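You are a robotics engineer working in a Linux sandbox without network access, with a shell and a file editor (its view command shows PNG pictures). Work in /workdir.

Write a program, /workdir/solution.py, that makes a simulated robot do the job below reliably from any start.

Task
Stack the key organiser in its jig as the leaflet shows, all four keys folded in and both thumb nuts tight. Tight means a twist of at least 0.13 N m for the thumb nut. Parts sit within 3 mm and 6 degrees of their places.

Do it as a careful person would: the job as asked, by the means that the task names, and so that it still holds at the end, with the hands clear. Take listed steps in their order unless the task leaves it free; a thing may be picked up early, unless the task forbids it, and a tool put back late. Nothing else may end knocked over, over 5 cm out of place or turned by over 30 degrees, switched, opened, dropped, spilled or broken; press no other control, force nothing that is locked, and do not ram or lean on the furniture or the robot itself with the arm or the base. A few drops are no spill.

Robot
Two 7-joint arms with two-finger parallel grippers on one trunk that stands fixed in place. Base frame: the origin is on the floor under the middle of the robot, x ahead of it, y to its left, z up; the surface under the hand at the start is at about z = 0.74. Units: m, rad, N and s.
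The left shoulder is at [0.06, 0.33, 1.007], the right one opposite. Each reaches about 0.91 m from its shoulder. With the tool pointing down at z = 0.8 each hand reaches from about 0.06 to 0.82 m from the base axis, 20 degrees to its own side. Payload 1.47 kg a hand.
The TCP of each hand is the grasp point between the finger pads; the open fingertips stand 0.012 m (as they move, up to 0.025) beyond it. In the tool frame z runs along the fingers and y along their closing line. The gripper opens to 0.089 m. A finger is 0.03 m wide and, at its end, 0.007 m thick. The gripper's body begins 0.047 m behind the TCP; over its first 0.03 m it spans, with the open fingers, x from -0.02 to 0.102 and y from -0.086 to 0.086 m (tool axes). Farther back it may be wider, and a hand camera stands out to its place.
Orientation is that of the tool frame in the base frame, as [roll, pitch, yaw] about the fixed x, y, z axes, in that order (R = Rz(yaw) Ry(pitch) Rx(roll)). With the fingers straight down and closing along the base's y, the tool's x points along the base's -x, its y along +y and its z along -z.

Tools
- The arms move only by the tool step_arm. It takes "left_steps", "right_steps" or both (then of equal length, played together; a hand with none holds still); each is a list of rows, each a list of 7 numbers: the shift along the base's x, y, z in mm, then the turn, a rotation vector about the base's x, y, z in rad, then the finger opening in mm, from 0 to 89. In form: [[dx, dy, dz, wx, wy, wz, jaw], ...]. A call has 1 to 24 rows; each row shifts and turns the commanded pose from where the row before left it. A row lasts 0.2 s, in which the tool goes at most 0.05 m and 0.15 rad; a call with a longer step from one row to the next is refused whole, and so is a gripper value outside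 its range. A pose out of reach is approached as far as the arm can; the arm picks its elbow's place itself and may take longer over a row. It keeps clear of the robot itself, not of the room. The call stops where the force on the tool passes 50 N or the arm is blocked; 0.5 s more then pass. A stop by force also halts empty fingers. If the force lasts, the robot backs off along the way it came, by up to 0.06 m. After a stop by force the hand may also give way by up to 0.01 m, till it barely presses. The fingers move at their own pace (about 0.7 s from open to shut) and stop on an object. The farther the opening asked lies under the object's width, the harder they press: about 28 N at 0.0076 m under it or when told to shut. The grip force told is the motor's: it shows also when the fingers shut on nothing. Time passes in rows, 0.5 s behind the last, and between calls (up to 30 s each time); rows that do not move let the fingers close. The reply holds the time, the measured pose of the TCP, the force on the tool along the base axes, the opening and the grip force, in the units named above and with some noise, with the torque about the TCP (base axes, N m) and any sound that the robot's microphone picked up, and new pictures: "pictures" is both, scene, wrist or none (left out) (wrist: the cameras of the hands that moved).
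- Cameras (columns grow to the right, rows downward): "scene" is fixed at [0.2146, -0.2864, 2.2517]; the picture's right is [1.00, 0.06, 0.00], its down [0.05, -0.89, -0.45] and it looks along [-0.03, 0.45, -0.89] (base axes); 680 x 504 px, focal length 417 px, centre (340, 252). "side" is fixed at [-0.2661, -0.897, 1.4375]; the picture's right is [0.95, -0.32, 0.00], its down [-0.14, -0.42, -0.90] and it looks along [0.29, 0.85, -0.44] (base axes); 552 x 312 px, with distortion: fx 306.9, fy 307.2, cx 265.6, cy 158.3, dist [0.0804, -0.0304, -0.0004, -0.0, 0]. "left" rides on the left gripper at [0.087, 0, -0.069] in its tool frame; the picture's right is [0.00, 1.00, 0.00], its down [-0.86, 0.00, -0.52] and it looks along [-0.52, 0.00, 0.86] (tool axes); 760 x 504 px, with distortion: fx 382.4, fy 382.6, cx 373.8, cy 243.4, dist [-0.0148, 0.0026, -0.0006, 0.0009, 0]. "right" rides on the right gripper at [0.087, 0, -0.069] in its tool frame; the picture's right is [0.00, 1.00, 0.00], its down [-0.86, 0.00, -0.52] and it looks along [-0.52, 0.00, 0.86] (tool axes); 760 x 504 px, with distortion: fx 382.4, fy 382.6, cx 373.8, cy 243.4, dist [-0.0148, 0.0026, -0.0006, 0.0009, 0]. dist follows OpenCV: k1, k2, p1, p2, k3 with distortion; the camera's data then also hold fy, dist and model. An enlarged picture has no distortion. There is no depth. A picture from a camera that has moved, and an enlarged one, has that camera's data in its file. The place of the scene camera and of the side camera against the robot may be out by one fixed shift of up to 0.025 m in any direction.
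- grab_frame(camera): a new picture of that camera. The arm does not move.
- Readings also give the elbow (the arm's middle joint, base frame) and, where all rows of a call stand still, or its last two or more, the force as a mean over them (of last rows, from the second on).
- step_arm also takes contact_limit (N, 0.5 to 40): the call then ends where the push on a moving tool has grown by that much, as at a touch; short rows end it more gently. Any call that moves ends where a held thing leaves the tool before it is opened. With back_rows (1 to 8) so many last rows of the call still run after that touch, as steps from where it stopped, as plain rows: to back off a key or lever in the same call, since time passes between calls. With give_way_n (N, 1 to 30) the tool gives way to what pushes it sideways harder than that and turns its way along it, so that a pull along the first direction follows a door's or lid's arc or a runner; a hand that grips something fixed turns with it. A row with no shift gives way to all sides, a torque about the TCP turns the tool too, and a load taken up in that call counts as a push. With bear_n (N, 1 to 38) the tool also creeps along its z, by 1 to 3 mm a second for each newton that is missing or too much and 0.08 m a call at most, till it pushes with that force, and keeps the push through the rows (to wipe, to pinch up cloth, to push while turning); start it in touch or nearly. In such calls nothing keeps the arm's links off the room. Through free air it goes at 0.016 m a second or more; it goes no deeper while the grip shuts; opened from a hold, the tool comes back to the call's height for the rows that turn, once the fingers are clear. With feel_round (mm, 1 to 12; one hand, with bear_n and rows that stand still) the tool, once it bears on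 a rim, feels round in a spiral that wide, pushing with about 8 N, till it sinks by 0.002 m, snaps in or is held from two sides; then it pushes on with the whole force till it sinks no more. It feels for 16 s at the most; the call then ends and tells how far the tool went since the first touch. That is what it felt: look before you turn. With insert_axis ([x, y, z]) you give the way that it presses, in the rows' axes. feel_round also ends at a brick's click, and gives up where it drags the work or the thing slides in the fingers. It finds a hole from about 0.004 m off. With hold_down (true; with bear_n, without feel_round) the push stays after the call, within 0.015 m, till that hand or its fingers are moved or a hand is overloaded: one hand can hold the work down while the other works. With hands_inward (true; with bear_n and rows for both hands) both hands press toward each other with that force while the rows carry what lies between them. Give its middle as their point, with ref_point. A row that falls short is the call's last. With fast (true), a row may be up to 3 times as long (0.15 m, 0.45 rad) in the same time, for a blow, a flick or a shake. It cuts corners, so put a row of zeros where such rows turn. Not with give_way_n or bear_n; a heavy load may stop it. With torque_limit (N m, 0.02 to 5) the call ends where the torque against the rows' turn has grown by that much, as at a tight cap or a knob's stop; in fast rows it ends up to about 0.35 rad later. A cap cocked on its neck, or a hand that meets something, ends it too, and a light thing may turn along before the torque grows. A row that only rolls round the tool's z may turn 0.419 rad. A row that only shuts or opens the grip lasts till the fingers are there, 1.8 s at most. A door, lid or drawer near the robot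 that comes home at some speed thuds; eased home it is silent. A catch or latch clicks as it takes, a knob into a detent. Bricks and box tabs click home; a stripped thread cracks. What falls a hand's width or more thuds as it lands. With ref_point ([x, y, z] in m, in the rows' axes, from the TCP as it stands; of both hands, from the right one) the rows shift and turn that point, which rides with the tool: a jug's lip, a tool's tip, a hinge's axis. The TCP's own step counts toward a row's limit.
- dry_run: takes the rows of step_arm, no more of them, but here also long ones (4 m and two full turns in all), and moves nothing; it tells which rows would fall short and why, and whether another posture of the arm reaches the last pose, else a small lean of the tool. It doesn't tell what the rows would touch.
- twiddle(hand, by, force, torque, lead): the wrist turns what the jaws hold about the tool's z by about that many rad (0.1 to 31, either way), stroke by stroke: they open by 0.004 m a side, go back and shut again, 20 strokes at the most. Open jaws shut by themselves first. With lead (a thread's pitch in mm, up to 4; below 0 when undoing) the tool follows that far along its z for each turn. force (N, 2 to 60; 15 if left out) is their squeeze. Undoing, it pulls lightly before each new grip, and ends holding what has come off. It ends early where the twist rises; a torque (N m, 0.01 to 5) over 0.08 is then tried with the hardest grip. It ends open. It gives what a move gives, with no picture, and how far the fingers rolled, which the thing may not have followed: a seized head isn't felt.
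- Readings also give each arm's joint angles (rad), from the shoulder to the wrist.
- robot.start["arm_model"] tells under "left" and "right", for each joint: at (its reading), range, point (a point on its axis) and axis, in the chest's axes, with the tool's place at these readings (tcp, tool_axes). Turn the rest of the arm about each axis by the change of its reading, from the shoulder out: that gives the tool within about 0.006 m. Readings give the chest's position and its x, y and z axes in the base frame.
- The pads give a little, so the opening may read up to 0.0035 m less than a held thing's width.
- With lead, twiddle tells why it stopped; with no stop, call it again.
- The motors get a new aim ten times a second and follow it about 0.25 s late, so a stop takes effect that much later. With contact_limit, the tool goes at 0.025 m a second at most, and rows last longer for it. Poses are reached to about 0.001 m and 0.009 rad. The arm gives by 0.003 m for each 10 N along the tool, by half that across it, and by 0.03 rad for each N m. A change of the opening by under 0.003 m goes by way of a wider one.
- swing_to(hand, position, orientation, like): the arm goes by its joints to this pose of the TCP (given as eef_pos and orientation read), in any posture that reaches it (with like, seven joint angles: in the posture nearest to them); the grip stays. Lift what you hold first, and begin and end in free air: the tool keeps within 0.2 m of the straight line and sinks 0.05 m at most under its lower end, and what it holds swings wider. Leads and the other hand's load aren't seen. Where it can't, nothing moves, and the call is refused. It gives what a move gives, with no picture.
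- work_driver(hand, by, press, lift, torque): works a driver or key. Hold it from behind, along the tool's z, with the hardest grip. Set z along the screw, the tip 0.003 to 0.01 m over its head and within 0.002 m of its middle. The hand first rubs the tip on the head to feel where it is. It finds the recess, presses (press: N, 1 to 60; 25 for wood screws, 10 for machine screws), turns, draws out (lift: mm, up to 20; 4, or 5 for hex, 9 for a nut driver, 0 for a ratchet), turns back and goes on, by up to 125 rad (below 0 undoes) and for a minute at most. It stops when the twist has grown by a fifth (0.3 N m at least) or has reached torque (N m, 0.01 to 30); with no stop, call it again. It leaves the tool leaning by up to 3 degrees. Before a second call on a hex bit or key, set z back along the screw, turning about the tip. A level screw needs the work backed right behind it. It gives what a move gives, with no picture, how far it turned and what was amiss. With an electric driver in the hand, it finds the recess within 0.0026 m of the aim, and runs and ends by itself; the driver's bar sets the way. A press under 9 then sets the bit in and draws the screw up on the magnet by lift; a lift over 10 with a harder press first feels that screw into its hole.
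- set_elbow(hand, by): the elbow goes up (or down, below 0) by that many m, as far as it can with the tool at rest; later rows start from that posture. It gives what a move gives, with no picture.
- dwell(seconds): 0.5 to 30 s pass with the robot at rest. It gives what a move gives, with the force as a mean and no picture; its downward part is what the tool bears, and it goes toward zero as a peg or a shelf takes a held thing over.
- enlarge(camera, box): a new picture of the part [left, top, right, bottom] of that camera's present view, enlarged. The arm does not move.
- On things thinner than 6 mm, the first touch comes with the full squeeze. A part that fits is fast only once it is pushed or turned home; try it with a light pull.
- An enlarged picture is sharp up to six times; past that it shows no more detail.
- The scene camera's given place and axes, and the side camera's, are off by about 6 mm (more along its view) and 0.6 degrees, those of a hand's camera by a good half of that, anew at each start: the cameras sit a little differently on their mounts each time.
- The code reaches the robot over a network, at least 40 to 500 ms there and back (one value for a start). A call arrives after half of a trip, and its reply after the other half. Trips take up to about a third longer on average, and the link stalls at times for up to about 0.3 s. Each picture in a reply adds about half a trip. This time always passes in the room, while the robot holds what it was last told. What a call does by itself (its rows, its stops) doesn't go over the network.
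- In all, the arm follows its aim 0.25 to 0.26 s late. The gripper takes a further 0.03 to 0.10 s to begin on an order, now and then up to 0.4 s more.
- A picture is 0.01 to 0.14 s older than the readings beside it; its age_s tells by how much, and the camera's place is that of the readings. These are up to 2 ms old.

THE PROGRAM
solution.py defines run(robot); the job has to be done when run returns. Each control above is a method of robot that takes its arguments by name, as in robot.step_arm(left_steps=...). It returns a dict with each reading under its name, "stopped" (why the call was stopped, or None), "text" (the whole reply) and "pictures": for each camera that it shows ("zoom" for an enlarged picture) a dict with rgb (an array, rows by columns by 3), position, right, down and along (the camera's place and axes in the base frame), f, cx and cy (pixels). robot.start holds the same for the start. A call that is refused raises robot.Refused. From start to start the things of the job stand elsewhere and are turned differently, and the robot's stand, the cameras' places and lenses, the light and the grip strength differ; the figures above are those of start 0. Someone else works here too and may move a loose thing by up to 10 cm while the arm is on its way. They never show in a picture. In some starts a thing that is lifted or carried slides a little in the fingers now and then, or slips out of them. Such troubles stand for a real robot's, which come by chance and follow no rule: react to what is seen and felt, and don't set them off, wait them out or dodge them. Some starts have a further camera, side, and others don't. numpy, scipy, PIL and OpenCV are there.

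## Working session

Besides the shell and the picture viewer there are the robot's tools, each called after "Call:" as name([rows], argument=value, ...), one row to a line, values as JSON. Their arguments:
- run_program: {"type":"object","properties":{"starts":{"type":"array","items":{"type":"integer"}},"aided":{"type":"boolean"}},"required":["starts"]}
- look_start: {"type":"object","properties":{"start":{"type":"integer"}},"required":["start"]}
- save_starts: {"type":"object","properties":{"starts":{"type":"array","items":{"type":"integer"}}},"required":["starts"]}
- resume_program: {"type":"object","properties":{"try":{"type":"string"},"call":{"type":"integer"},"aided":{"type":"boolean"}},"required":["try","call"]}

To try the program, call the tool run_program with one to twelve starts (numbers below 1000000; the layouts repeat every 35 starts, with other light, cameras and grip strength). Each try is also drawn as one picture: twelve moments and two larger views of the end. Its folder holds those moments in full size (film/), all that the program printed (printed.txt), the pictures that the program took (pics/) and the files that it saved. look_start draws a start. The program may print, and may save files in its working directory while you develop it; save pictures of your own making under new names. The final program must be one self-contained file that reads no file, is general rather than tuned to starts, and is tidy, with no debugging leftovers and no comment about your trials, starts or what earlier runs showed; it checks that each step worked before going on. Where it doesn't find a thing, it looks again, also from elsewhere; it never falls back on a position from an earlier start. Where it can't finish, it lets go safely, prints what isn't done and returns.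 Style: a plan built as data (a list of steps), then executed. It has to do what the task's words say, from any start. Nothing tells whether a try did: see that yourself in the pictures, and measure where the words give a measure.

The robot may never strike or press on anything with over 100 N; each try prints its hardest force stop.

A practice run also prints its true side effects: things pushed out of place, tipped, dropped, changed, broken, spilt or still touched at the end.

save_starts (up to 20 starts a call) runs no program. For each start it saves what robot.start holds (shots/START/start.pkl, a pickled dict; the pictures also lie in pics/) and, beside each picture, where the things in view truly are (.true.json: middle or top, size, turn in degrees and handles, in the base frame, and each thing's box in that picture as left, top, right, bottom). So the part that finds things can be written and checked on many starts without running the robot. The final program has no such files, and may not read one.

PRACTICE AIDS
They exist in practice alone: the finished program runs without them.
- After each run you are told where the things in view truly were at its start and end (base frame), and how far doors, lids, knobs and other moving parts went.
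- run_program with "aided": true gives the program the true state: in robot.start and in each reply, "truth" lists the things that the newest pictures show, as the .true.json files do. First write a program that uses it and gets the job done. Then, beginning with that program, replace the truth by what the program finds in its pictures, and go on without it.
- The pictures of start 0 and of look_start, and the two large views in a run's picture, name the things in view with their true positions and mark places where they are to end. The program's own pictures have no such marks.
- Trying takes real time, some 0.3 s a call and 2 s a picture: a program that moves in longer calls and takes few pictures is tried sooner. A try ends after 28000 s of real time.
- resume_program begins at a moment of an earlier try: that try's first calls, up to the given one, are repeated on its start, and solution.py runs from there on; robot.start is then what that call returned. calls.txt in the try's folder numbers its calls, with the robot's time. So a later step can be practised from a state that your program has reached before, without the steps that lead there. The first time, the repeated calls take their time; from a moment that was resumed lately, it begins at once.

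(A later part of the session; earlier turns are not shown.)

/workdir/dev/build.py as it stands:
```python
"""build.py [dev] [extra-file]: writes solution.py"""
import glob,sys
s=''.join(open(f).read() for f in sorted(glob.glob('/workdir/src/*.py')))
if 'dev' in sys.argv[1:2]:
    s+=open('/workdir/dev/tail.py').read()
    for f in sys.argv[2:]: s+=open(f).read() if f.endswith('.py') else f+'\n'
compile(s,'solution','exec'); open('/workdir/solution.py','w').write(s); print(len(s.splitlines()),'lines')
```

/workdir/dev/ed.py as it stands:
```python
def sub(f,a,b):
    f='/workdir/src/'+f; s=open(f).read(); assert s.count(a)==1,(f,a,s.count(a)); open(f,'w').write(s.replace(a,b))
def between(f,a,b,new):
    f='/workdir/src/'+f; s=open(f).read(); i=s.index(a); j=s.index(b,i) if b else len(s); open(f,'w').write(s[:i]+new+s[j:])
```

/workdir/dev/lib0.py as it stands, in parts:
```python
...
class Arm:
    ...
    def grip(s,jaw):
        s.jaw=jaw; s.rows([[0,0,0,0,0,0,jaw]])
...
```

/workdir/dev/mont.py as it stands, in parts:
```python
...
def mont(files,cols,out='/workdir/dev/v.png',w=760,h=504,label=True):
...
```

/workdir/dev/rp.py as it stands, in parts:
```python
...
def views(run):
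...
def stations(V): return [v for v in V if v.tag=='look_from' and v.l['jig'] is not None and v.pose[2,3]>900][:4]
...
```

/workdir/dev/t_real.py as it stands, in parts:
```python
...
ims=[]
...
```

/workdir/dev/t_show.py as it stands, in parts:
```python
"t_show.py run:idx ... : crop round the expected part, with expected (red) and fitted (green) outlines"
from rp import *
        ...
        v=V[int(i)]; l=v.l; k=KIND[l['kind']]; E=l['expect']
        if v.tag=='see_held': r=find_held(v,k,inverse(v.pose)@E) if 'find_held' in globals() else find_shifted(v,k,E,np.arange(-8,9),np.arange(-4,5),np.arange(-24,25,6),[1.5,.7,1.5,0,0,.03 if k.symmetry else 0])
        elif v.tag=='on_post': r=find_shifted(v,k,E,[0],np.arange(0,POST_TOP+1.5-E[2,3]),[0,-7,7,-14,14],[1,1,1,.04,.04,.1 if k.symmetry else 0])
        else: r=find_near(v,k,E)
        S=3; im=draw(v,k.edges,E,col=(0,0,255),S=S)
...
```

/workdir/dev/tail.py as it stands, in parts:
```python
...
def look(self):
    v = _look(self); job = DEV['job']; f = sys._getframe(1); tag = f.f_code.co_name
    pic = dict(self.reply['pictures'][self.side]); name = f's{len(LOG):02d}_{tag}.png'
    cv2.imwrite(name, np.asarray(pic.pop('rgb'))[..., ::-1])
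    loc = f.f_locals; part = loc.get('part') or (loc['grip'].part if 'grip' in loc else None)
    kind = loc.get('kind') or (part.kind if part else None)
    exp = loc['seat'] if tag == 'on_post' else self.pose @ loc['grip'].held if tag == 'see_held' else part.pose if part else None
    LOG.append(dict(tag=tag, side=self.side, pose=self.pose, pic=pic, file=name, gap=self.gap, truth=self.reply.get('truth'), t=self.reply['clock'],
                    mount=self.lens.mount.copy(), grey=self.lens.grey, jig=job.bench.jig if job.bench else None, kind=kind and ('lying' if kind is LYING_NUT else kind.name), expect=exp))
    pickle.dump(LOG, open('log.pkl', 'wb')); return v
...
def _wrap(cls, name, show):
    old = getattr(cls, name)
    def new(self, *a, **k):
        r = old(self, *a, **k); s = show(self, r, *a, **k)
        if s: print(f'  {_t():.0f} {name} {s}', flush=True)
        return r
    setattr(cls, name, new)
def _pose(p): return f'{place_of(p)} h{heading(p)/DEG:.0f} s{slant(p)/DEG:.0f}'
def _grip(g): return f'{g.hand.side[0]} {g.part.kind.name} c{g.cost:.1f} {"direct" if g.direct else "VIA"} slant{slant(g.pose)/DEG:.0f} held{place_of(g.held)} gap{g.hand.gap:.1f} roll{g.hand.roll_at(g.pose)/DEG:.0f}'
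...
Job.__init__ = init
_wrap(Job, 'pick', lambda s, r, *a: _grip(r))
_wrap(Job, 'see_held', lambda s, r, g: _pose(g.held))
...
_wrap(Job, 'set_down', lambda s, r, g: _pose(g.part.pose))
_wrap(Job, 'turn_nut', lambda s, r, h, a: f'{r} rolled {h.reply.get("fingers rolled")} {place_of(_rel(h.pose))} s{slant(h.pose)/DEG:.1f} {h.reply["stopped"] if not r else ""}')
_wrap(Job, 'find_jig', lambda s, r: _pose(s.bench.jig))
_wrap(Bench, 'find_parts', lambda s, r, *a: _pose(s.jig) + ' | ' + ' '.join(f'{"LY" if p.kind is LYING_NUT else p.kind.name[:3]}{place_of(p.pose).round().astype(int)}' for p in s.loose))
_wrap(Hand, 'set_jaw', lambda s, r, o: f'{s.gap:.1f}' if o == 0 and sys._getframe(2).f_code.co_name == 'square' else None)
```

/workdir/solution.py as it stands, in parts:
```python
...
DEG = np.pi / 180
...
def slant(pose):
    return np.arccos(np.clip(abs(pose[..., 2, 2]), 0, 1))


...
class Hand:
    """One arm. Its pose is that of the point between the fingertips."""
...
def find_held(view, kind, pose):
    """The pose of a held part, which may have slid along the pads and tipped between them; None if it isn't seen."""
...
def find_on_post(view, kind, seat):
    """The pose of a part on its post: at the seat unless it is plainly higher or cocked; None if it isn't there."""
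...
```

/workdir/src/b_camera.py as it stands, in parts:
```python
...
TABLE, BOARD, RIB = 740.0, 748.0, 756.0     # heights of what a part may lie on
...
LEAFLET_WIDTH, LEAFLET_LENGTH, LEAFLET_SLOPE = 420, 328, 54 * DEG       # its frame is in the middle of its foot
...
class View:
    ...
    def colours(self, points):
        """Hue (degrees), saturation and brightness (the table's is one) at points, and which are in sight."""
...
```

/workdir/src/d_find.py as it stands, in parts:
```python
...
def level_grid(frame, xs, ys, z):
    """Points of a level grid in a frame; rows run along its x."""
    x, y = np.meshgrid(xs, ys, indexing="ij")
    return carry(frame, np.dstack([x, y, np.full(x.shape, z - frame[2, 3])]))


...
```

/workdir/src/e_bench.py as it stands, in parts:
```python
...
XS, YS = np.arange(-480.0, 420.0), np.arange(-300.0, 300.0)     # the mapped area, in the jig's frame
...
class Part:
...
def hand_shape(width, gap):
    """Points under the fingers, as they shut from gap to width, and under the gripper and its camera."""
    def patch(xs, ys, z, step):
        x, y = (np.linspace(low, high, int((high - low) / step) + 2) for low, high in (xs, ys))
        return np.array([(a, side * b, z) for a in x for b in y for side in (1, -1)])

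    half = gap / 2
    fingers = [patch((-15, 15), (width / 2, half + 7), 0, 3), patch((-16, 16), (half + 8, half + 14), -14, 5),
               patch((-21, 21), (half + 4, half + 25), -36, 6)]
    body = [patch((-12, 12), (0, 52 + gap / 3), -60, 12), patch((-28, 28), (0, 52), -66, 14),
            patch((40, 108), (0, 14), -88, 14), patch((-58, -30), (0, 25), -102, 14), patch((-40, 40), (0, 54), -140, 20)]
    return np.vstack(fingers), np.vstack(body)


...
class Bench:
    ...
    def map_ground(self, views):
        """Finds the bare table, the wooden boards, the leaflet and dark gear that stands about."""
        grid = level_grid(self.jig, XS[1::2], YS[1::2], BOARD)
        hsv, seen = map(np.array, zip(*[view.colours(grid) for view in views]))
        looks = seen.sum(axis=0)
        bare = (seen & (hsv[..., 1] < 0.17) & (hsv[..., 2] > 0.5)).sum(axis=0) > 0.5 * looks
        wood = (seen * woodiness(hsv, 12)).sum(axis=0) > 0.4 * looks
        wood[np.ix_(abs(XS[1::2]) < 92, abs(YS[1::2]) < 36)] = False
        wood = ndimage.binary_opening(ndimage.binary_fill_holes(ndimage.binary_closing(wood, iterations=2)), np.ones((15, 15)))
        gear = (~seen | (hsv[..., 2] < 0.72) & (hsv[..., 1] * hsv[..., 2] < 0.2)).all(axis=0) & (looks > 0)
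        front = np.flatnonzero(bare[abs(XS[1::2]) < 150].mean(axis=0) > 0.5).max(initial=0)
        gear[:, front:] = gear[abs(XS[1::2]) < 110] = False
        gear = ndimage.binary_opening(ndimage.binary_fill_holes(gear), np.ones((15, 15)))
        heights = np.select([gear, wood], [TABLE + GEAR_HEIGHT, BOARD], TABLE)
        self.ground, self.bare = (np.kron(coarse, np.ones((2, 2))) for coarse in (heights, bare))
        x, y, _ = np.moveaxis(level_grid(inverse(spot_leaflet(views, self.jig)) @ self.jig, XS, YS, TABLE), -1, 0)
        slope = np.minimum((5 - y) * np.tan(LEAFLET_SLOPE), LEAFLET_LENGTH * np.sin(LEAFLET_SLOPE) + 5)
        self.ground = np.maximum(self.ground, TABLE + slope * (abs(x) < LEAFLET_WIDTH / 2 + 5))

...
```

View /workdir/dev/v.png

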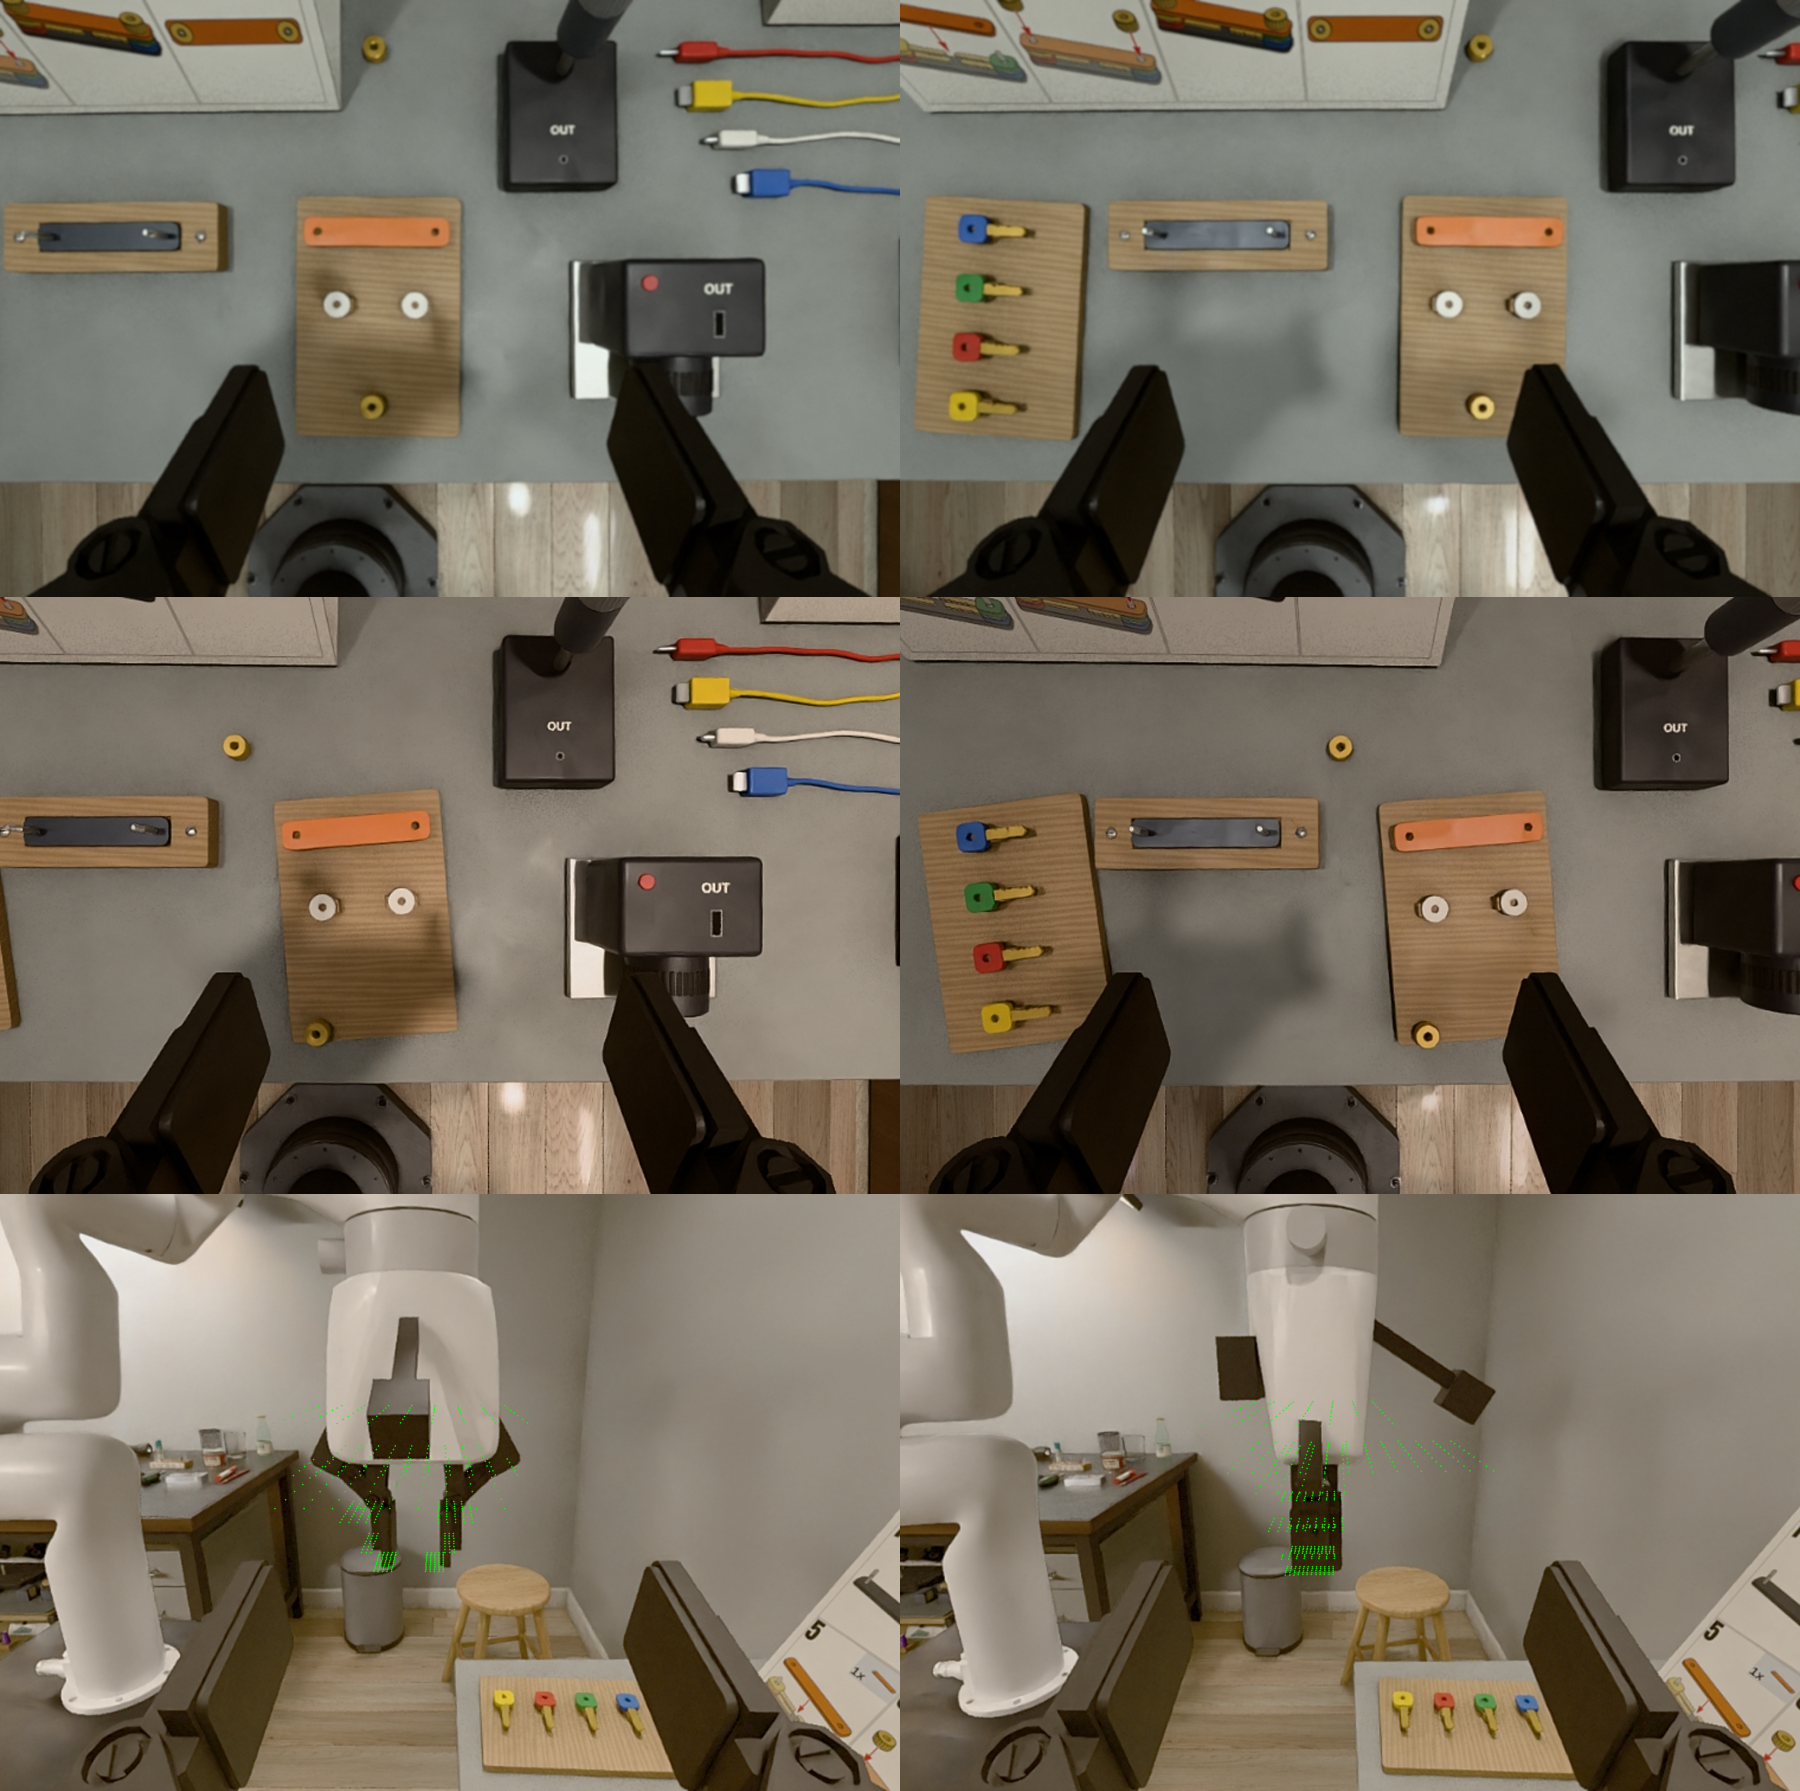

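```bash
cd /workdir/dev; python3 - <<'E'
from ed import *
between('e_bench.py',"    fingers = [patch((-15, 15)","    return np.vstack(fingers)",'''    fingers = [patch((-15, 15), (width / 2, half + 7), 0, 3), patch((-15, 15), (half + 8, half + 14), -12, 5),
               patch((-8, 8), (half + 15, half + 30), -50, 6)]
    body = [patch((-8, 8), (0, 54 + gap / 3), -64, 12), patch((-28, 28), (0, 52), -66, 14),
            patch((40, 108), (0, 14), -88, 14), patch((-58, -30), (0, 25), -102, 14), patch((-40, 40), (0, 54), -140, 20)]
''')
sub('e_bench.py',"(abs(x) < LEAFLET_WIDTH / 2 + 5)","(abs(x) < LEAFLET_WIDTH / 2 + 1)")
E
python3 t_real.py 016_start61 016_start48; python3 - <<'E'
from rp import *
V,J=views('017_start78'); S=stations(V); print([ (v.side,v.lens.grey) for v in S])
grid=level_grid(J,XS[1::2],YS[1::2],BOARD); ims=[]
for v in S:
    hsv,seen=v.colours(grid); d=(hsv[...,2]<.72)&(hsv[...,1]*hsv[...,2]<.2)
    ims.append(np.dstack([np.clip(hsv[...,2]*150,0,255)*seen,d*seen*255,np.clip(hsv[...,1]*hsv[...,2]*600,0,255)*seen]).astype('u1').transpose(1,0,2).copy())
mont(ims,2,w=750,h=500)
E
```

```text
016_start61 leaflet [ 33.  -97.5   0. ] spa[ 677 -163  756] spa[ 676 -223  756] thu[ 597 -189  748] blu[735 206 756] thu[ 879 -191  740] yel[598 213 756] top[ 732 -194  756] gre[689 208 756] red[644 211 756]
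    re:L6 bl:L24x-9(7)[t2] sp:R15 sp:R9 ye:L6 gr:L21x8(5) to:R18[t2] th:R0>L2(4) th:R29(30)>R4(17)
016_start48 leaflet [ -41.  -151.1    0. ] spa[ 680 -110  756] spa[ 680 -170  756] top[ 736 -140  756] thu[ 798 -203  740] thu[518  -7 740] yel[594 264 756] blu[729 237 756] gre[684 246 756] red[639 255 756]
    re:L0 bl:L0 sp:L12 sp:R4 ye:L0 gr:L0 to:R9 th:L0 th:R-22/2(12)>L0
[('left', array([142.7, 132.6, 116.1], dtype=float32)), ('left', array([142.7, 132.6, 116.1], dtype=float32)), ('right', array([115.7, 108.4,  98.2], dtype=float32)), ('right', array([115.7, 108.4,  98.2], dtype=float32))]
```

View /workdir/dev/v.png

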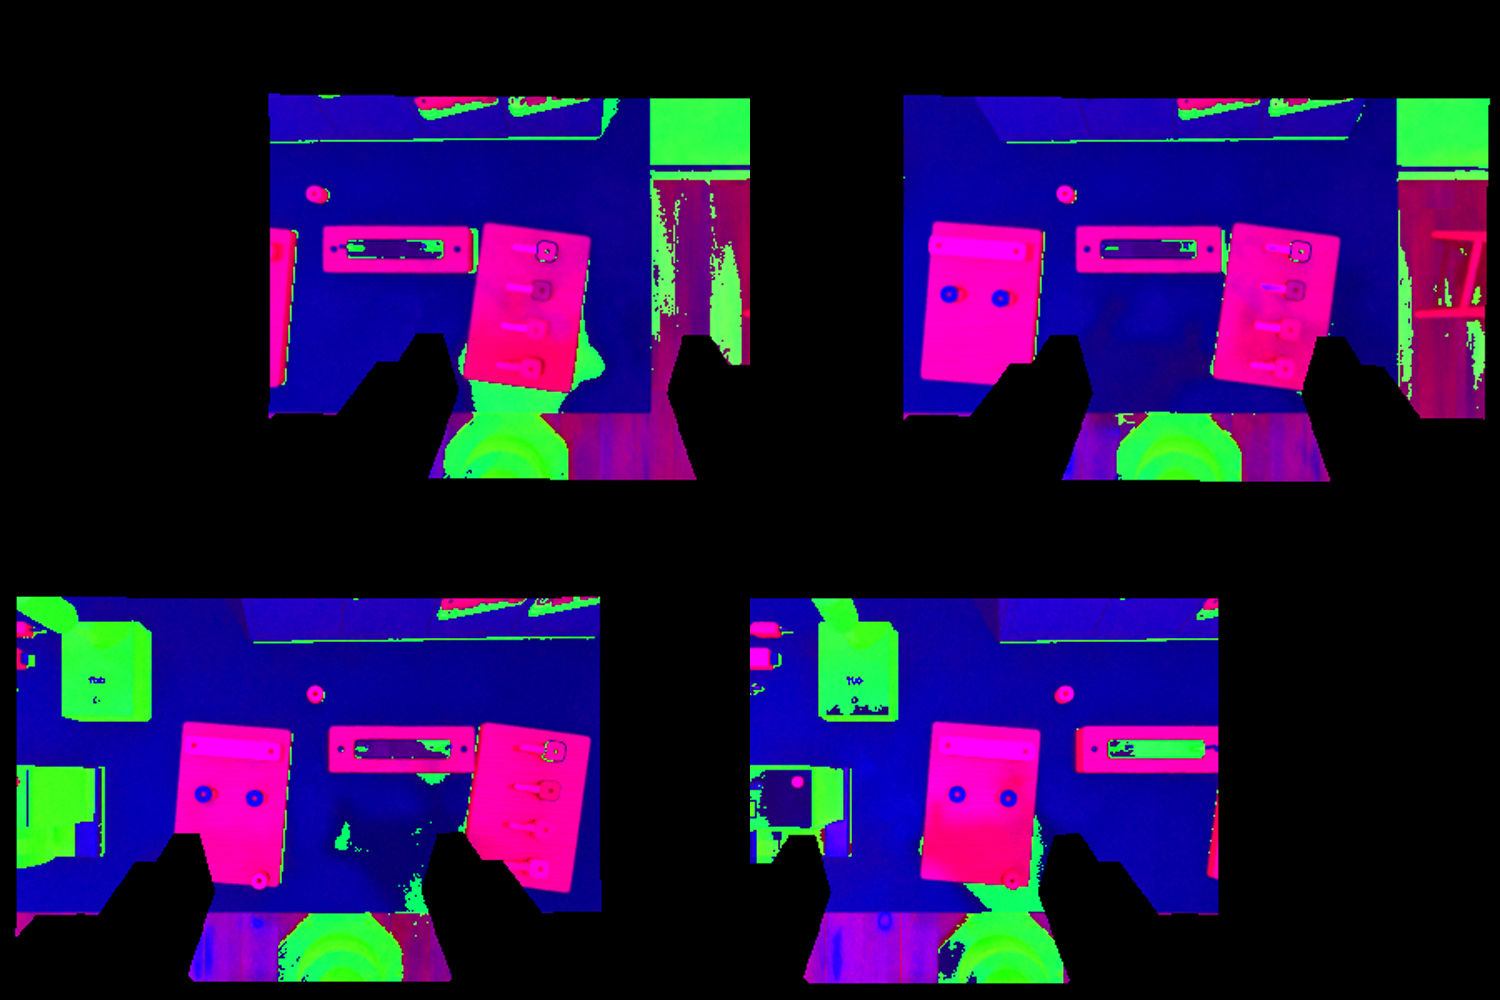

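```bash
cd /workdir/dev; python3 - <<'E'
s=open('tail.py').read()
s=s.replace("exp = loc['seat'] if tag == 'on_post' else","exp = loc['seat'] if tag in ('on_post', 'stack') else")
s=s.replace("_wrap(Job, 'pick', lambda s, r, *a: _grip(r))","_wrap(Job, 'pick', lambda s, r, g: _grip(g))\n_wrap(Job, 'approach', lambda s, r, *a: None if r.direct and r.cost < 4 else f'c{r.cost:.1f} {_pose(r.part.pose)}')")
s=s.replace("_wrap(Job, 'turn_nut', lambda s, r, h, a:","_wrap(Job, 'turn_nut', lambda s, r, h, a, t:")
s=s.replace("== 'square' else None)","== 'fold_in' else None)").replace("f'{s.gap:.1f}' if o == 0","f'{s.gap:.1f} z{s.pose[2,3]:.1f} s{slant(s.pose)/DEG:.1f}' if o == 0")
s+='''_wrap(Hand, 'home_in', lambda s, r, t: None if np.linalg.norm((t - s.pose)[:2, 3]) < 0.6 else f'{(t - s.pose)[:2, 3]}')
_wrap(Hand, 'settle', lambda s, r: None if s.aim is not s.pose else 'astray')
_read = Hand.read; _YAW = {}
def read(self, reply):
    _read(self, reply); ch = []
    for t in reply.get('truth') or []:
        if 'key' in t['name'] and 0.7595 < t['centre'][2] < 0.772:
            y = abs(t['yaw'])
            if abs(_YAW.get(t['name'], 90) - y) > 1.5 and 'job' in DEV and not (DEV['job'].grip and DEV['job'].grip.part.kind.name == t['name']): _YAW[t['name']] = y; ch.append(f"{t['name'][:3]}{y:.0f}")
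    if ch: print(f"  {reply['clock']:.0f} YAW", *ch)
Hand.read = read
'''
open('tail.py','w').write(s)
s=open('t_show.py').read()
a=s.index("        if v.tag=='see_held'"); b=s.index("        else: r=find_near")
s=s[:a]+"        if v.tag=='see_held': r=find_held(v,k,E)\n        elif v.tag in('on_post','stack'): r=find_on_post(v,k,E)\n"+s[b:]
open('t_show.py','w').write(s)
E
cd ..; python3 dev/build.py dev; python3 -m pyflakes solution.py 2>/dev/null | head
```

```text
1343 lines
```

Call:
run_program(starts=[105,113,110,96], aided=true)

```text
start 105: the program ran to its end; ended at 959 s after 361 calls; force stops 0; side effects: key base was pushed out of place; picture: runs/019_start105/film.png
truly, at the start (base frame, m): red key middle [0.579, 0.259, 0.758], turned -93.0 degrees; blue key middle [0.671, 0.255, 0.758], turned -93.0 degrees; yellow key middle [0.533, 0.261, 0.758], turned -93.0 degrees; green key middle [0.625, 0.257, 0.758], turned -93.0 degrees; white spacer middle [0.677, -0.113, 0.757], turned -93.0 degrees; white spacer middle [0.673, -0.173, 0.757], turned -93.0 degrees; orange top bar middle [0.731, -0.146, 0.758], turned -93.0 degrees; thumb nut middle [0.735, 0.059, 0.745], turned -5.0 degrees; thumb nut middle [0.605, 0.034, 0.745], turned -11.0 degrees; recorder middle [0.625, -0.665, 0.767], turned -90.0 degrees; ribbed beech board middle [0.602, 0.258, 0.748], turned -93.0 degrees; camera middle [0.605, -0.355, 0.781], turned -90.0 degrees; blue plug middle [0.72, -0.452, 0.746], turned 0.0 degrees; bottom bar middle [0.68, 0.065, 0.768], turned -90.0 degrees; battery pack middle [0.61, -0.975, 0.771], turned -90.0 degrees
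truly, at the end (base frame, m): red key middle [0.707, 0.136, 0.765], turned -41.0 degrees; blue key middle [0.75, 0.098, 0.753], turned 139.0 degrees; yellow key middle [0.709, 0.136, 0.772], turned -41.0 degrees; green key middle [0.752, 0.098, 0.76], turned 139.0 degrees; orange top bar middle [0.732, 0.118, 0.77], turned -41.0 degrees; thumb nut middle [0.735, 0.059, 0.745], turned -5.0 degrees; thumb nut middle [0.7, 0.146, 0.788], turned 173.0 degrees; camera middle [0.605, -0.355, 0.781], turned -90.0 degrees; ribbed beech board middle [0.602, 0.258, 0.748], turned -93.0 degrees; recorder middle [0.625, -0.665, 0.767], turned -90.0 degrees; blue plug middle [0.72, -0.452, 0.746], turned 0.0 degrees
0.3 37.2] s0.2 the jaws are shut, and hold nothing
  825 turn_nut False rolled 0.0 [44.7  0.3 37.2] s0.2 the jaws are shut, and hold nothing
  828 turn_nut False rolled 0.0 [44.7  0.3 37.2] s0.2 the jaws are shut, and hold nothing
  838 turn_nut False rolled 0.0 [45.5 -0.  37.1] s0.3 the jaws are shut, and hold nothing
  841 turn_nut False rolled 0.0 [45.5 -0.  37.1] s0.3 the jaws are shut, and hold nothing
  843 turn_nut False rolled 0.0 [45.5 -0.  37.1] s0.3 the jaws are shut, and hold nothing
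  846 turn_nut False rolled 0.0 [45.5 -0.  37.1] s0.3 the jaws are shut, and hold nothing
  860 turn_nut False rolled 0.0 [45.5 -0.3 36.9] s0.2 the jaws are shut, and hold nothing
  862 turn_nut False rolled 0.0 [45.5 -0.3 36.9] s0.2 the jaws are shut, and hold nothing
  865 turn_nut False rolled 0.0 [45.4 -0.3 36.9] s0.2 the jaws are shut, and hold nothing
  867 turn_nut False rolled 0.0 [45.5 -0.3 36.9] s0.2 the jaws are shut, and hold nothing
  880 turn_nut False rolled 0.0 [45.5  0.2 36.9] s0.3 the jaws are shut, and hold nothing
  882 turn_nut False rolled 0.0 [45.4  0.2 36.9] s0.3 the jaws are shut, and hold nothing
  885 turn_nut False rolled 0.0 [45.4  0.2 36.9] s0.3 the jaws are shut, and hold nothing
  887 turn_nut False rolled 0.0 [45.5  0.2 36.9] s0.3 the jaws are shut, and hold nothing
  898 turn_nut False rolled 0.0 [44.9 -0.3 36.7] s0.2 the jaws are shut, and hold nothing
  900 turn_nut False rolled 0.0 [44.9 -0.3 36.7] s0.2 the jaws are shut, and hold nothing
  903 turn_nut False rolled 0.0 [44.9 -0.3 36.7] s0.2 the jaws are shut, and hold nothing
  905 turn_nut False rolled 0.0 [44.9 -0.3 36.7] s0.2 the jaws are shut, and hold nothing
  915 turn_nut False rolled 0.0 [44.7 -0.  37.5] s0.3 the jaws are shut, and hold nothing
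  918 turn_nut False rolled 0.0 [44.7 -0.  37.5] s0.3 the jaws are shut, and hold nothing
  920 turn_nut False rolled 0.0 [44.7 -0.  37.5] s0.3 the jaws are shut, and hold nothing
  923 turn_nut False rolled 0.0 [44.7 -0.  37.5] s0.3 the jaws are shut, and hold nothing
  941 turn_nut False rolled 0.0 [45.5  0.1 37.4] s0.2 the jaws are shut, and hold nothing
  943 turn_nut False rolled 0.0 [45.4  0.1 37.4] s0.2 the jaws are shut, and hold nothing
  946 turn_nut False rolled 0.0 [45.4  0.1 37.4] s0.2 the jaws are shut, and hold nothing
  948 turn_nut False rolled 0.0 [45.5  0.1 37.4] s0.2 the jaws are shut, and hold nothing
Not done: run the left nut down; start a nut on the right post; tighten the right nut; tighten the left nut.

start 113: the program ran to its end; ended at 677 s after 372 calls; force stops 0; side effects: none; picture: runs/019_start113/film.png
truly, at the start (base frame, m): red key middle [0.638, 0.165, 0.758], turned -82.0 degrees; blue key middle [0.729, 0.177, 0.758], turned -82.0 degrees; yellow key middle [0.593, 0.159, 0.758], turned -82.0 degrees; green key middle [0.684, 0.171, 0.758], turned -82.0 degrees; white spacer middle [0.672, -0.158, 0.757], turned -85.0 degrees; white spacer middle [0.677, -0.217, 0.757], turned -85.0 degrees; orange top bar middle [0.73, -0.183, 0.758], turned -85.0 degrees; thumb nut middle [0.797, -0.087, 0.745], turned -87.0 degrees; thumb nut middle [0.575, -0.152, 0.753], turned 1.0 degrees; camera middle [0.655, -0.405, 0.781], turned -90.0 degrees; ribbed beech board middle [0.665, -0.188, 0.748], turned -85.0 degrees; ribbed beech board middle [0.661, 0.168, 0.748], turned -82.0 degrees; microphone middle [0.82, -0.335, 0.82], turned -90.0 degrees; bottom bar middle [0.73, 0.015, 0.768], turned -90.0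 degrees; blue plug middle [0.77, -0.502, 0.746], turned 0.0 degrees; yellow plug middle [0.84, -0.457, 0.746], turned 0.0 degrees
truly, at the end (base frame, m): red key middle [0.74, 0.047, 0.761], turned -51.0 degrees; blue key middle [0.736, -0.015, 0.761], turned 64.0 degrees; yellow key middle [0.593, 0.159, 0.758], turned -82.0 degrees; green key middle [0.684, 0.171, 0.758], turned -82.0 degrees; white spacer middle [0.73, 0.06, 0.765], turned -62.0 degrees; white spacer middle [0.729, -0.029, 0.765], turned -130.0 degrees; orange top bar middle [0.733, -0.186, 0.758], turned -90.0 degrees; thumb nut middle [0.797, -0.087, 0.745], turned -87.0 degrees; thumb nut middle [0.58, -0.141, 0.753], turned -4.0 degrees; camera middle [0.655, -0.405, 0.781], turned -90.0 degrees
762.0 s6.5
  486 YAW red101
  489 YAW red85
  489 set_jaw 0.1 z761.5 s6.4
  491 YAW red88
  506 home_in [ 0.4 -1.2]
  507 YAW red84
  507 set_jaw 0.2 z761.7 s6.2
  509 YAW red68 blu94
  511 YAW red82 blu91
  511 set_jaw 0.1 z761.5 s6.3
  512 YAW red66 blu94
  514 YAW red81 blu86
  514 set_jaw 0.0 z761.5 s6.1
  516 YAW red63 blu89
  518 YAW red79 blu86
  518 set_jaw 0.0 z761.4 s6.4
  520 YAW red66 blu91
  529 YAW red82 blu87
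  529 set_jaw 0.0 z761.4 s6.3
  530 YAW red61 blu91
  533 YAW red70 blu89
  533 set_jaw 0.1 z760.8 s6.5
  534 YAW red58 blu97
  536 YAW red69 blu90
  536 set_jaw 0.0 z760.5 s6.0
  537 YAW red55 blu98
  540 YAW red61 blu88
  540 set_jaw 0.2 z760.3 s6.2
  541 YAW red50 blu90
  554 YAW red56
  554 set_jaw 0.1 z760.6 s6.2
  555 YAW red52 blu96
  557 YAW red55 blu93
  557 set_jaw 0.3 z760.8 s6.0
  559 YAW red53 blu102
  561 YAW red58 blu89
  561 set_jaw 0.0 z760.8 s6.4
  562 YAW red52 blu97
  564 YAW red59 blu91
  564 set_jaw 0.1 z760.6 s6.4
  566 YAW red53 blu98
  578 YAW red56 blu91
  578 set_jaw 0.0 z760.6 s6.2
  579 YAW red50 blu95
  582 YAW red56 blu90
  582 set_jaw 0.1 z760.7 s6.3
  583 YAW red49 blu96
  585 YAW red55 blu92
  585 set_jaw 0.0 z760.5 s6.2
  586 YAW red51 blu100
  588 YAW red55 blu91
  588 set_jaw 0.0 z760.8 s6.3
  590 YAW red51 blu101
  599 YAW red56 blu91
  599 set_jaw 0.1 z761.1 s6.1
  600 YAW red52 blu99
  602 YAW red57 blu94
  602 set_jaw 0.0 z760.7 s6.2
  604 YAW red53 blu101
  606 YAW red60 blu90
  606 set_jaw 0.2 z760.7 s6.5
  607 YAW red53 blu96
  609 YAW red61 blu88
  609 set_jaw 0.2 z760.3 s6.3
  611 YAW red51 blu91
  626 home_in [ 0.1 -0.7]
  627 YAW red54 blu88
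  627 set_jaw 0.1 z760.9 s6.2
  628 YAW red51 blu90
  630 YAW red56
  630 set_jaw 0.1 z760.5 s6.3
  632 YAW red50 blu99
  634 YAW red55 blu91
  634 set_jaw 0.1 z760.7 s6.2
  635 YAW red49 blu95
  638 YAW red55 blu87
  638 set_jaw 0.0 z760.1 s6.6
  640 YAW red51 blu85
  651 YAW red55 blu87
  651 set_jaw 0.0 z760.5 s6.2
  652 YAW blu79
  655 YAW red57 blu85
  655 set_jaw 0.0 z760.4 s6.4
  656 YAW red51 blu78
  658 YAW red57 blu83
  658 set_jaw 0.0 z760.5 s6.0
  659 YAW red51 blu68
  662 YAW red57 blu77
  662 set_jaw 0.0 z759.5 s6.2
  663 YAW red51 blu64
  676 settle astray
Not done: fold the lower keys in; put the yellow key on the left post; put the green key on the right post; fold all keys in; put the top bar on both posts; start a nut on the left post; run the left nut down; start a nut on the right post; tighten the right nut; tighten the left nut.

start 110: the program ran to its end; ended at 1008 s after 322 calls; force stops 0; side effects: none; picture: runs/019_start110/film.png
truly, at the start (base frame, m): red key middle [0.597, 0.172, 0.758], turned -83.0 degrees; blue key middle [0.688, 0.183, 0.758], turned -83.0 degrees; yellow key middle [0.551, 0.167, 0.758], turned -83.0 degrees; green key middle [0.642, 0.178, 0.758], turned -83.0 degrees; white spacer middle [0.687, -0.199, 0.757], turned -96.0 degrees; white spacer middle [0.681, -0.258, 0.757], turned -96.0 degrees; orange top bar middle [0.739, -0.234, 0.758], turned -96.0 degrees; thumb nut middle [0.718, 0.043, 0.745], turned -180.0 degrees; thumb nut middle [0.614, -0.054, 0.745], turned -91.0 degrees; ribbed beech board middle [0.619, 0.175, 0.748], turned -83.0 degrees; camera middle [0.605, -0.455, 0.781], turned -90.0 degrees; recorder middle [0.625, -0.765, 0.767], turned -90.0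 degrees
truly, at the end (base frame, m): red key middle [0.679, -0.006, 0.761], turned -90.0 degrees; blue key middle [0.68, -0.064, 0.761], turned 90.0 degrees; yellow key middle [0.679, -0.006, 0.769], turned -92.0 degrees; green key middle [0.682, -0.064, 0.769], turned 85.0 degrees; white spacer middle [0.68, -0.08, 0.765], turned -99.0 degrees; white spacer middle [0.679, 0.01, 0.765], turned -82.0 degrees; orange top bar middle [0.68, -0.035, 0.773], turned -90.0 degrees; thumb nut middle [0.68, -0.08, 0.78], turned 93.0 degrees; thumb nut middle [0.68, 0.01, 0.78], turned 102.0 degrees; camera middle [0.605, -0.455, 0.781], turned -90.0 degrees
ick r spacer c0.1 direct slant4 held[-0.4  0.   0.9] gap18.7 roll177
  266 see_held [-1.2  0.  -1. ] h-180 s4
  271 insert True [-0.1 -0.3  2.2] F[1.2, 0.3, 0.4]
  275 on_post [ 0.4 -0.4  0. ] h0 s0
  291 pick r spacer c0.1 direct slant0 held[-0.3  0.   0.8] gap18.7 roll142
  296 see_held [-0.2  0.   0.8] h180 s0
  314 feel 17.8
  314 insert True [-0.8  0.4 -0. ] F[-0.8, -0.5, 2.4]
  318 on_post [-1.2  0.8  0. ] h0 s0
  326 set_jaw 7.6 z759.8 s0.4
  358 pick l yellow key c0.3 direct slant2 held[-0.   0.  -0.8] gap22.0 roll113
  365 see_held [ 0.   0.  -0.8] h0 s2
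  371 feel 16.0
  371 insert True [-0.1  0.7 -0.2] F[-0.3, 0.8, -0.3]
  376 on_post [-0.4  0.8  0. ] h0 s0
  395 pick l green key c1.9 direct slant12 held[0.2 0.  0.4] gap22.1 roll290
  406 see_held [0.2 0.  0.4] h-180 s12
  412 insert True [0.7 0.2 0.1] F[-0.4, 0.0, 0.3]
  415 on_post [ 1.2 -0.4  0. ] h0 s0
  426 set_jaw 7.5 z760.9 s1.5
  427 YAW red92
  456 pick r top bar c0.3 direct slant0 held[-0.5  0.  -1.9] gap22.3 roll104
  462 see_held [-0.4  0.  -1.9] h-180 s0
  468 insert True [ 0.2 -0.2 -0.2] F[-0.2, 0.2, 1.2]
  472 on_post [ 1.2 -0.   0. ] h0 s0
  488 pick r thumb nut c0.4 direct slant0 held[-0.2  0.   3.6] gap17.1 roll176
  493 see_held [-0.7  0.   3.5] h180 s1
  497 insert True [ 0.8 -0.1  3.6] F[-1.0, -0.1, 0.3]
  535 YAW gre87
  535 turn_nut False rolled 12.008 [44.8 -0.3 41.4] s0.2 None
  539 on_post [-0.4 -0.4  2. ] h0 s10
  598 YAW yel92 gre85
  598 turn_nut False rolled 13.998 [45.2 -0.  35.7] s0.6 None
  657 YAW red90
  657 turn_nut False rolled 6.423 [44.5  0.5 36.3] s0.6 None
  702 turn_nut True rolled 6.737 [44.7  0.3 35.8] s0.3 
  706 on_post [ 0.5 -0.2  0. ] h0 s0
  712 settle astray
  729 approach c13.5 [718.1  43.3 740. ] h90 s0
  735 pick l thumb nut c13.5 VIA slant6 held[-8.   0.   1.7] gap18.0 roll203
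  748 set_down [594.6 -10.4 740. ] h170 s0
  754 settle astray
  776 pick r thumb nut c0.0 direct slant0 held[-0.1  0.   0.4] gap17.8 roll181
  782 see_held [ 2.   0.  -1.2] h180 s6
  807 feel 6.4
  807 insert True [-1.  -1.5  2.8] F[0.2, 0.9, 0.5]
  861 turn_nut False rolled 12.008 [-45.3  -1.5  41.2] s6.2 None
  865 on_post [-0.4  0.   3. ] h0 s0
  918 turn_nut False rolled 13.998 [-45.2   0.8  35.8] s0.1 None
  971 turn_nut True rolled 12.462 [-45.7   0.4  36. ] s0.7 
  975 on_post [-0.3  0.3  0. ] h0 s0
  997 turn_nut True rolled 0.89 [44.5  0.5 37.3] s0.1 
  1001 on_post [0.3 0.3 0. ] h0 s0
  1007 settle astray
The key organiser is stacked and both nuts are tight.

start 96: the program ran to its end; ended at 709 s after 232 calls; force stops 0; side effects: none; picture: runs/019_start96/film.png
truly, at the start (base frame, m): red key middle [0.643, 0.195, 0.758], turned -93.0 degrees; blue key middle [0.734, 0.19, 0.758], turned -93.0 degrees; yellow key middle [0.597, 0.198, 0.758], turned -93.0 degrees; green key middle [0.688, 0.193, 0.758], turned -93.0 degrees; white spacer middle [0.677, -0.163, 0.757], turned -91.0 degrees; white spacer middle [0.676, -0.223, 0.757], turned -91.0 degrees; orange top bar middle [0.732, -0.194, 0.758], turned -91.0 degrees; thumb nut middle [0.88, -0.191, 0.745], turned -18.0 degrees; thumb nut middle [0.597, -0.189, 0.753], turned 165.0 degrees; ribbed beech board middle [0.666, -0.193, 0.748], turned -91.0 degrees; camera middle [0.655, -0.405, 0.781], turned -90.0 degrees
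truly, at the end (base frame, m): red key middle [0.73, 0.044, 0.761], turned -90.0 degrees; blue key middle [0.73, -0.014, 0.761], turned 90.0 degrees; yellow key middle [0.597, 0.198, 0.758], turned -93.0 degrees; green key middle [0.688, 0.193, 0.758], turned -93.0 degrees; white spacer middle [0.65, 0.021, 0.741], turned -26.0 degrees; white spacer middle [0.702, -0.232, 0.749], turned -109.0 degrees; orange top bar middle [0.744, -0.202, 0.758], turned -93.0 degrees; thumb nut middle [0.88, -0.191, 0.745], turned -18.0 degrees; thumb nut middle [0.61, -0.191, 0.753], turned 163.0 degrees; camera middle [0.655, -0.405, 0.781], turned -90.0 degrees
.4  0.4  0. ] h-0 s0
While trying to put a spacer on the left post: the spacer is not in the fingers.
  262 find_parts [730.1  14.9 740. ] h90 s0 | spa[ 680 -173  756] spa[ 696 -234  748] yel[597 213 756] top[ 736 -203  756] gre[690 208 756] LY[ 769 -289  748] LY[ 811 -290  740]
While trying to put a spacer on the left post: the spacer is not in the fingers.
  330 find_parts [730.1  14.9 740. ] h90 s0 | spa[ 686 -157  756] spa[ 698 -226  748] thu[ 880 -190  740] thu[ 606 -187  748] gre[689 208 756] top[ 740 -195  756] yel[ 840 -451  748]
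While trying to put a spacer on the left post: the spacer is not in the fingers.
  400 find_parts [730.1  14.9 740. ] h90 s0 | spa[ 704 -135  748] spa[ 701 -233  748] thu[ 880 -191  740] yel[597 214 756] top[ 743 -202  756] thu[ 609 -191  748] gre[689 208 756]
  432 approach c5.9 [ 704.5 -135.8  748. ] h90 s0
  439 pick r spacer c5.9 direct slant12 held[-0.3  0.   1.1] gap19.4 roll287
While trying to put a spacer on the left post: stopped in row 7 (right hand): the held thing left the tool; the commanded pose is now the measured one.
  475 find_parts [730.1  14.9 740. ] h90 s0 | spa[ 700 -100  740] spa[ 701 -232  748] yel[597 213 756] gre[689 208 756] top[ 747 -205  740] LY[ 855 -292  740] LY[ 815 -290  740]
  505 approach c111.9 [ 699.4 -232.9  744. ] h90 s1
While trying to put a spacer on the left post: the fingers met something over the spacer.
  544 find_parts [730.1  14.9 740. ] h90 s0 | spa[ 700 -101  740] spa[ 701 -233  748] thu[ 880 -190  740] thu[ 610 -191  748] gre[689 208 756] top[ 743 -202  756] yel[ 841 -451  748]
  578 approach c9.0 [ 700.1 -100.4  740. ] h90 s0
  586 pick r spacer c9.0 VIA slant0 held[0.  0.  0.4] gap18.4 roll170
  598 set_down [644.8  15.3 740. ] h-140 s0
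While trying to put a spacer on the left post: the spacer is not in the fingers.
  653 find_parts [730.1  14.9 740. ] h90 s0 | spa[ 701 -232  748] thu[ 880 -191  740] thu[ 610 -191  748] top[ 743 -202  756] yel[597 214 756] gre[689 209 756] spa[888 166 740]
  692 approach c108.6 [ 699.9 -233.7  744.2] h90 s3
While trying to put a spacer on the left post: the fingers met something over the spacer.
Not done: put a spacer on the left post; put a spacer on the right post; fold the lower keys in; put the yellow key on the left post; put the green key on the right post; fold all keys in; put the top bar on both posts; start a nut on the left post; run the left nut down; start a nut on the right post; tighten the right nut; tighten the left nut.
```

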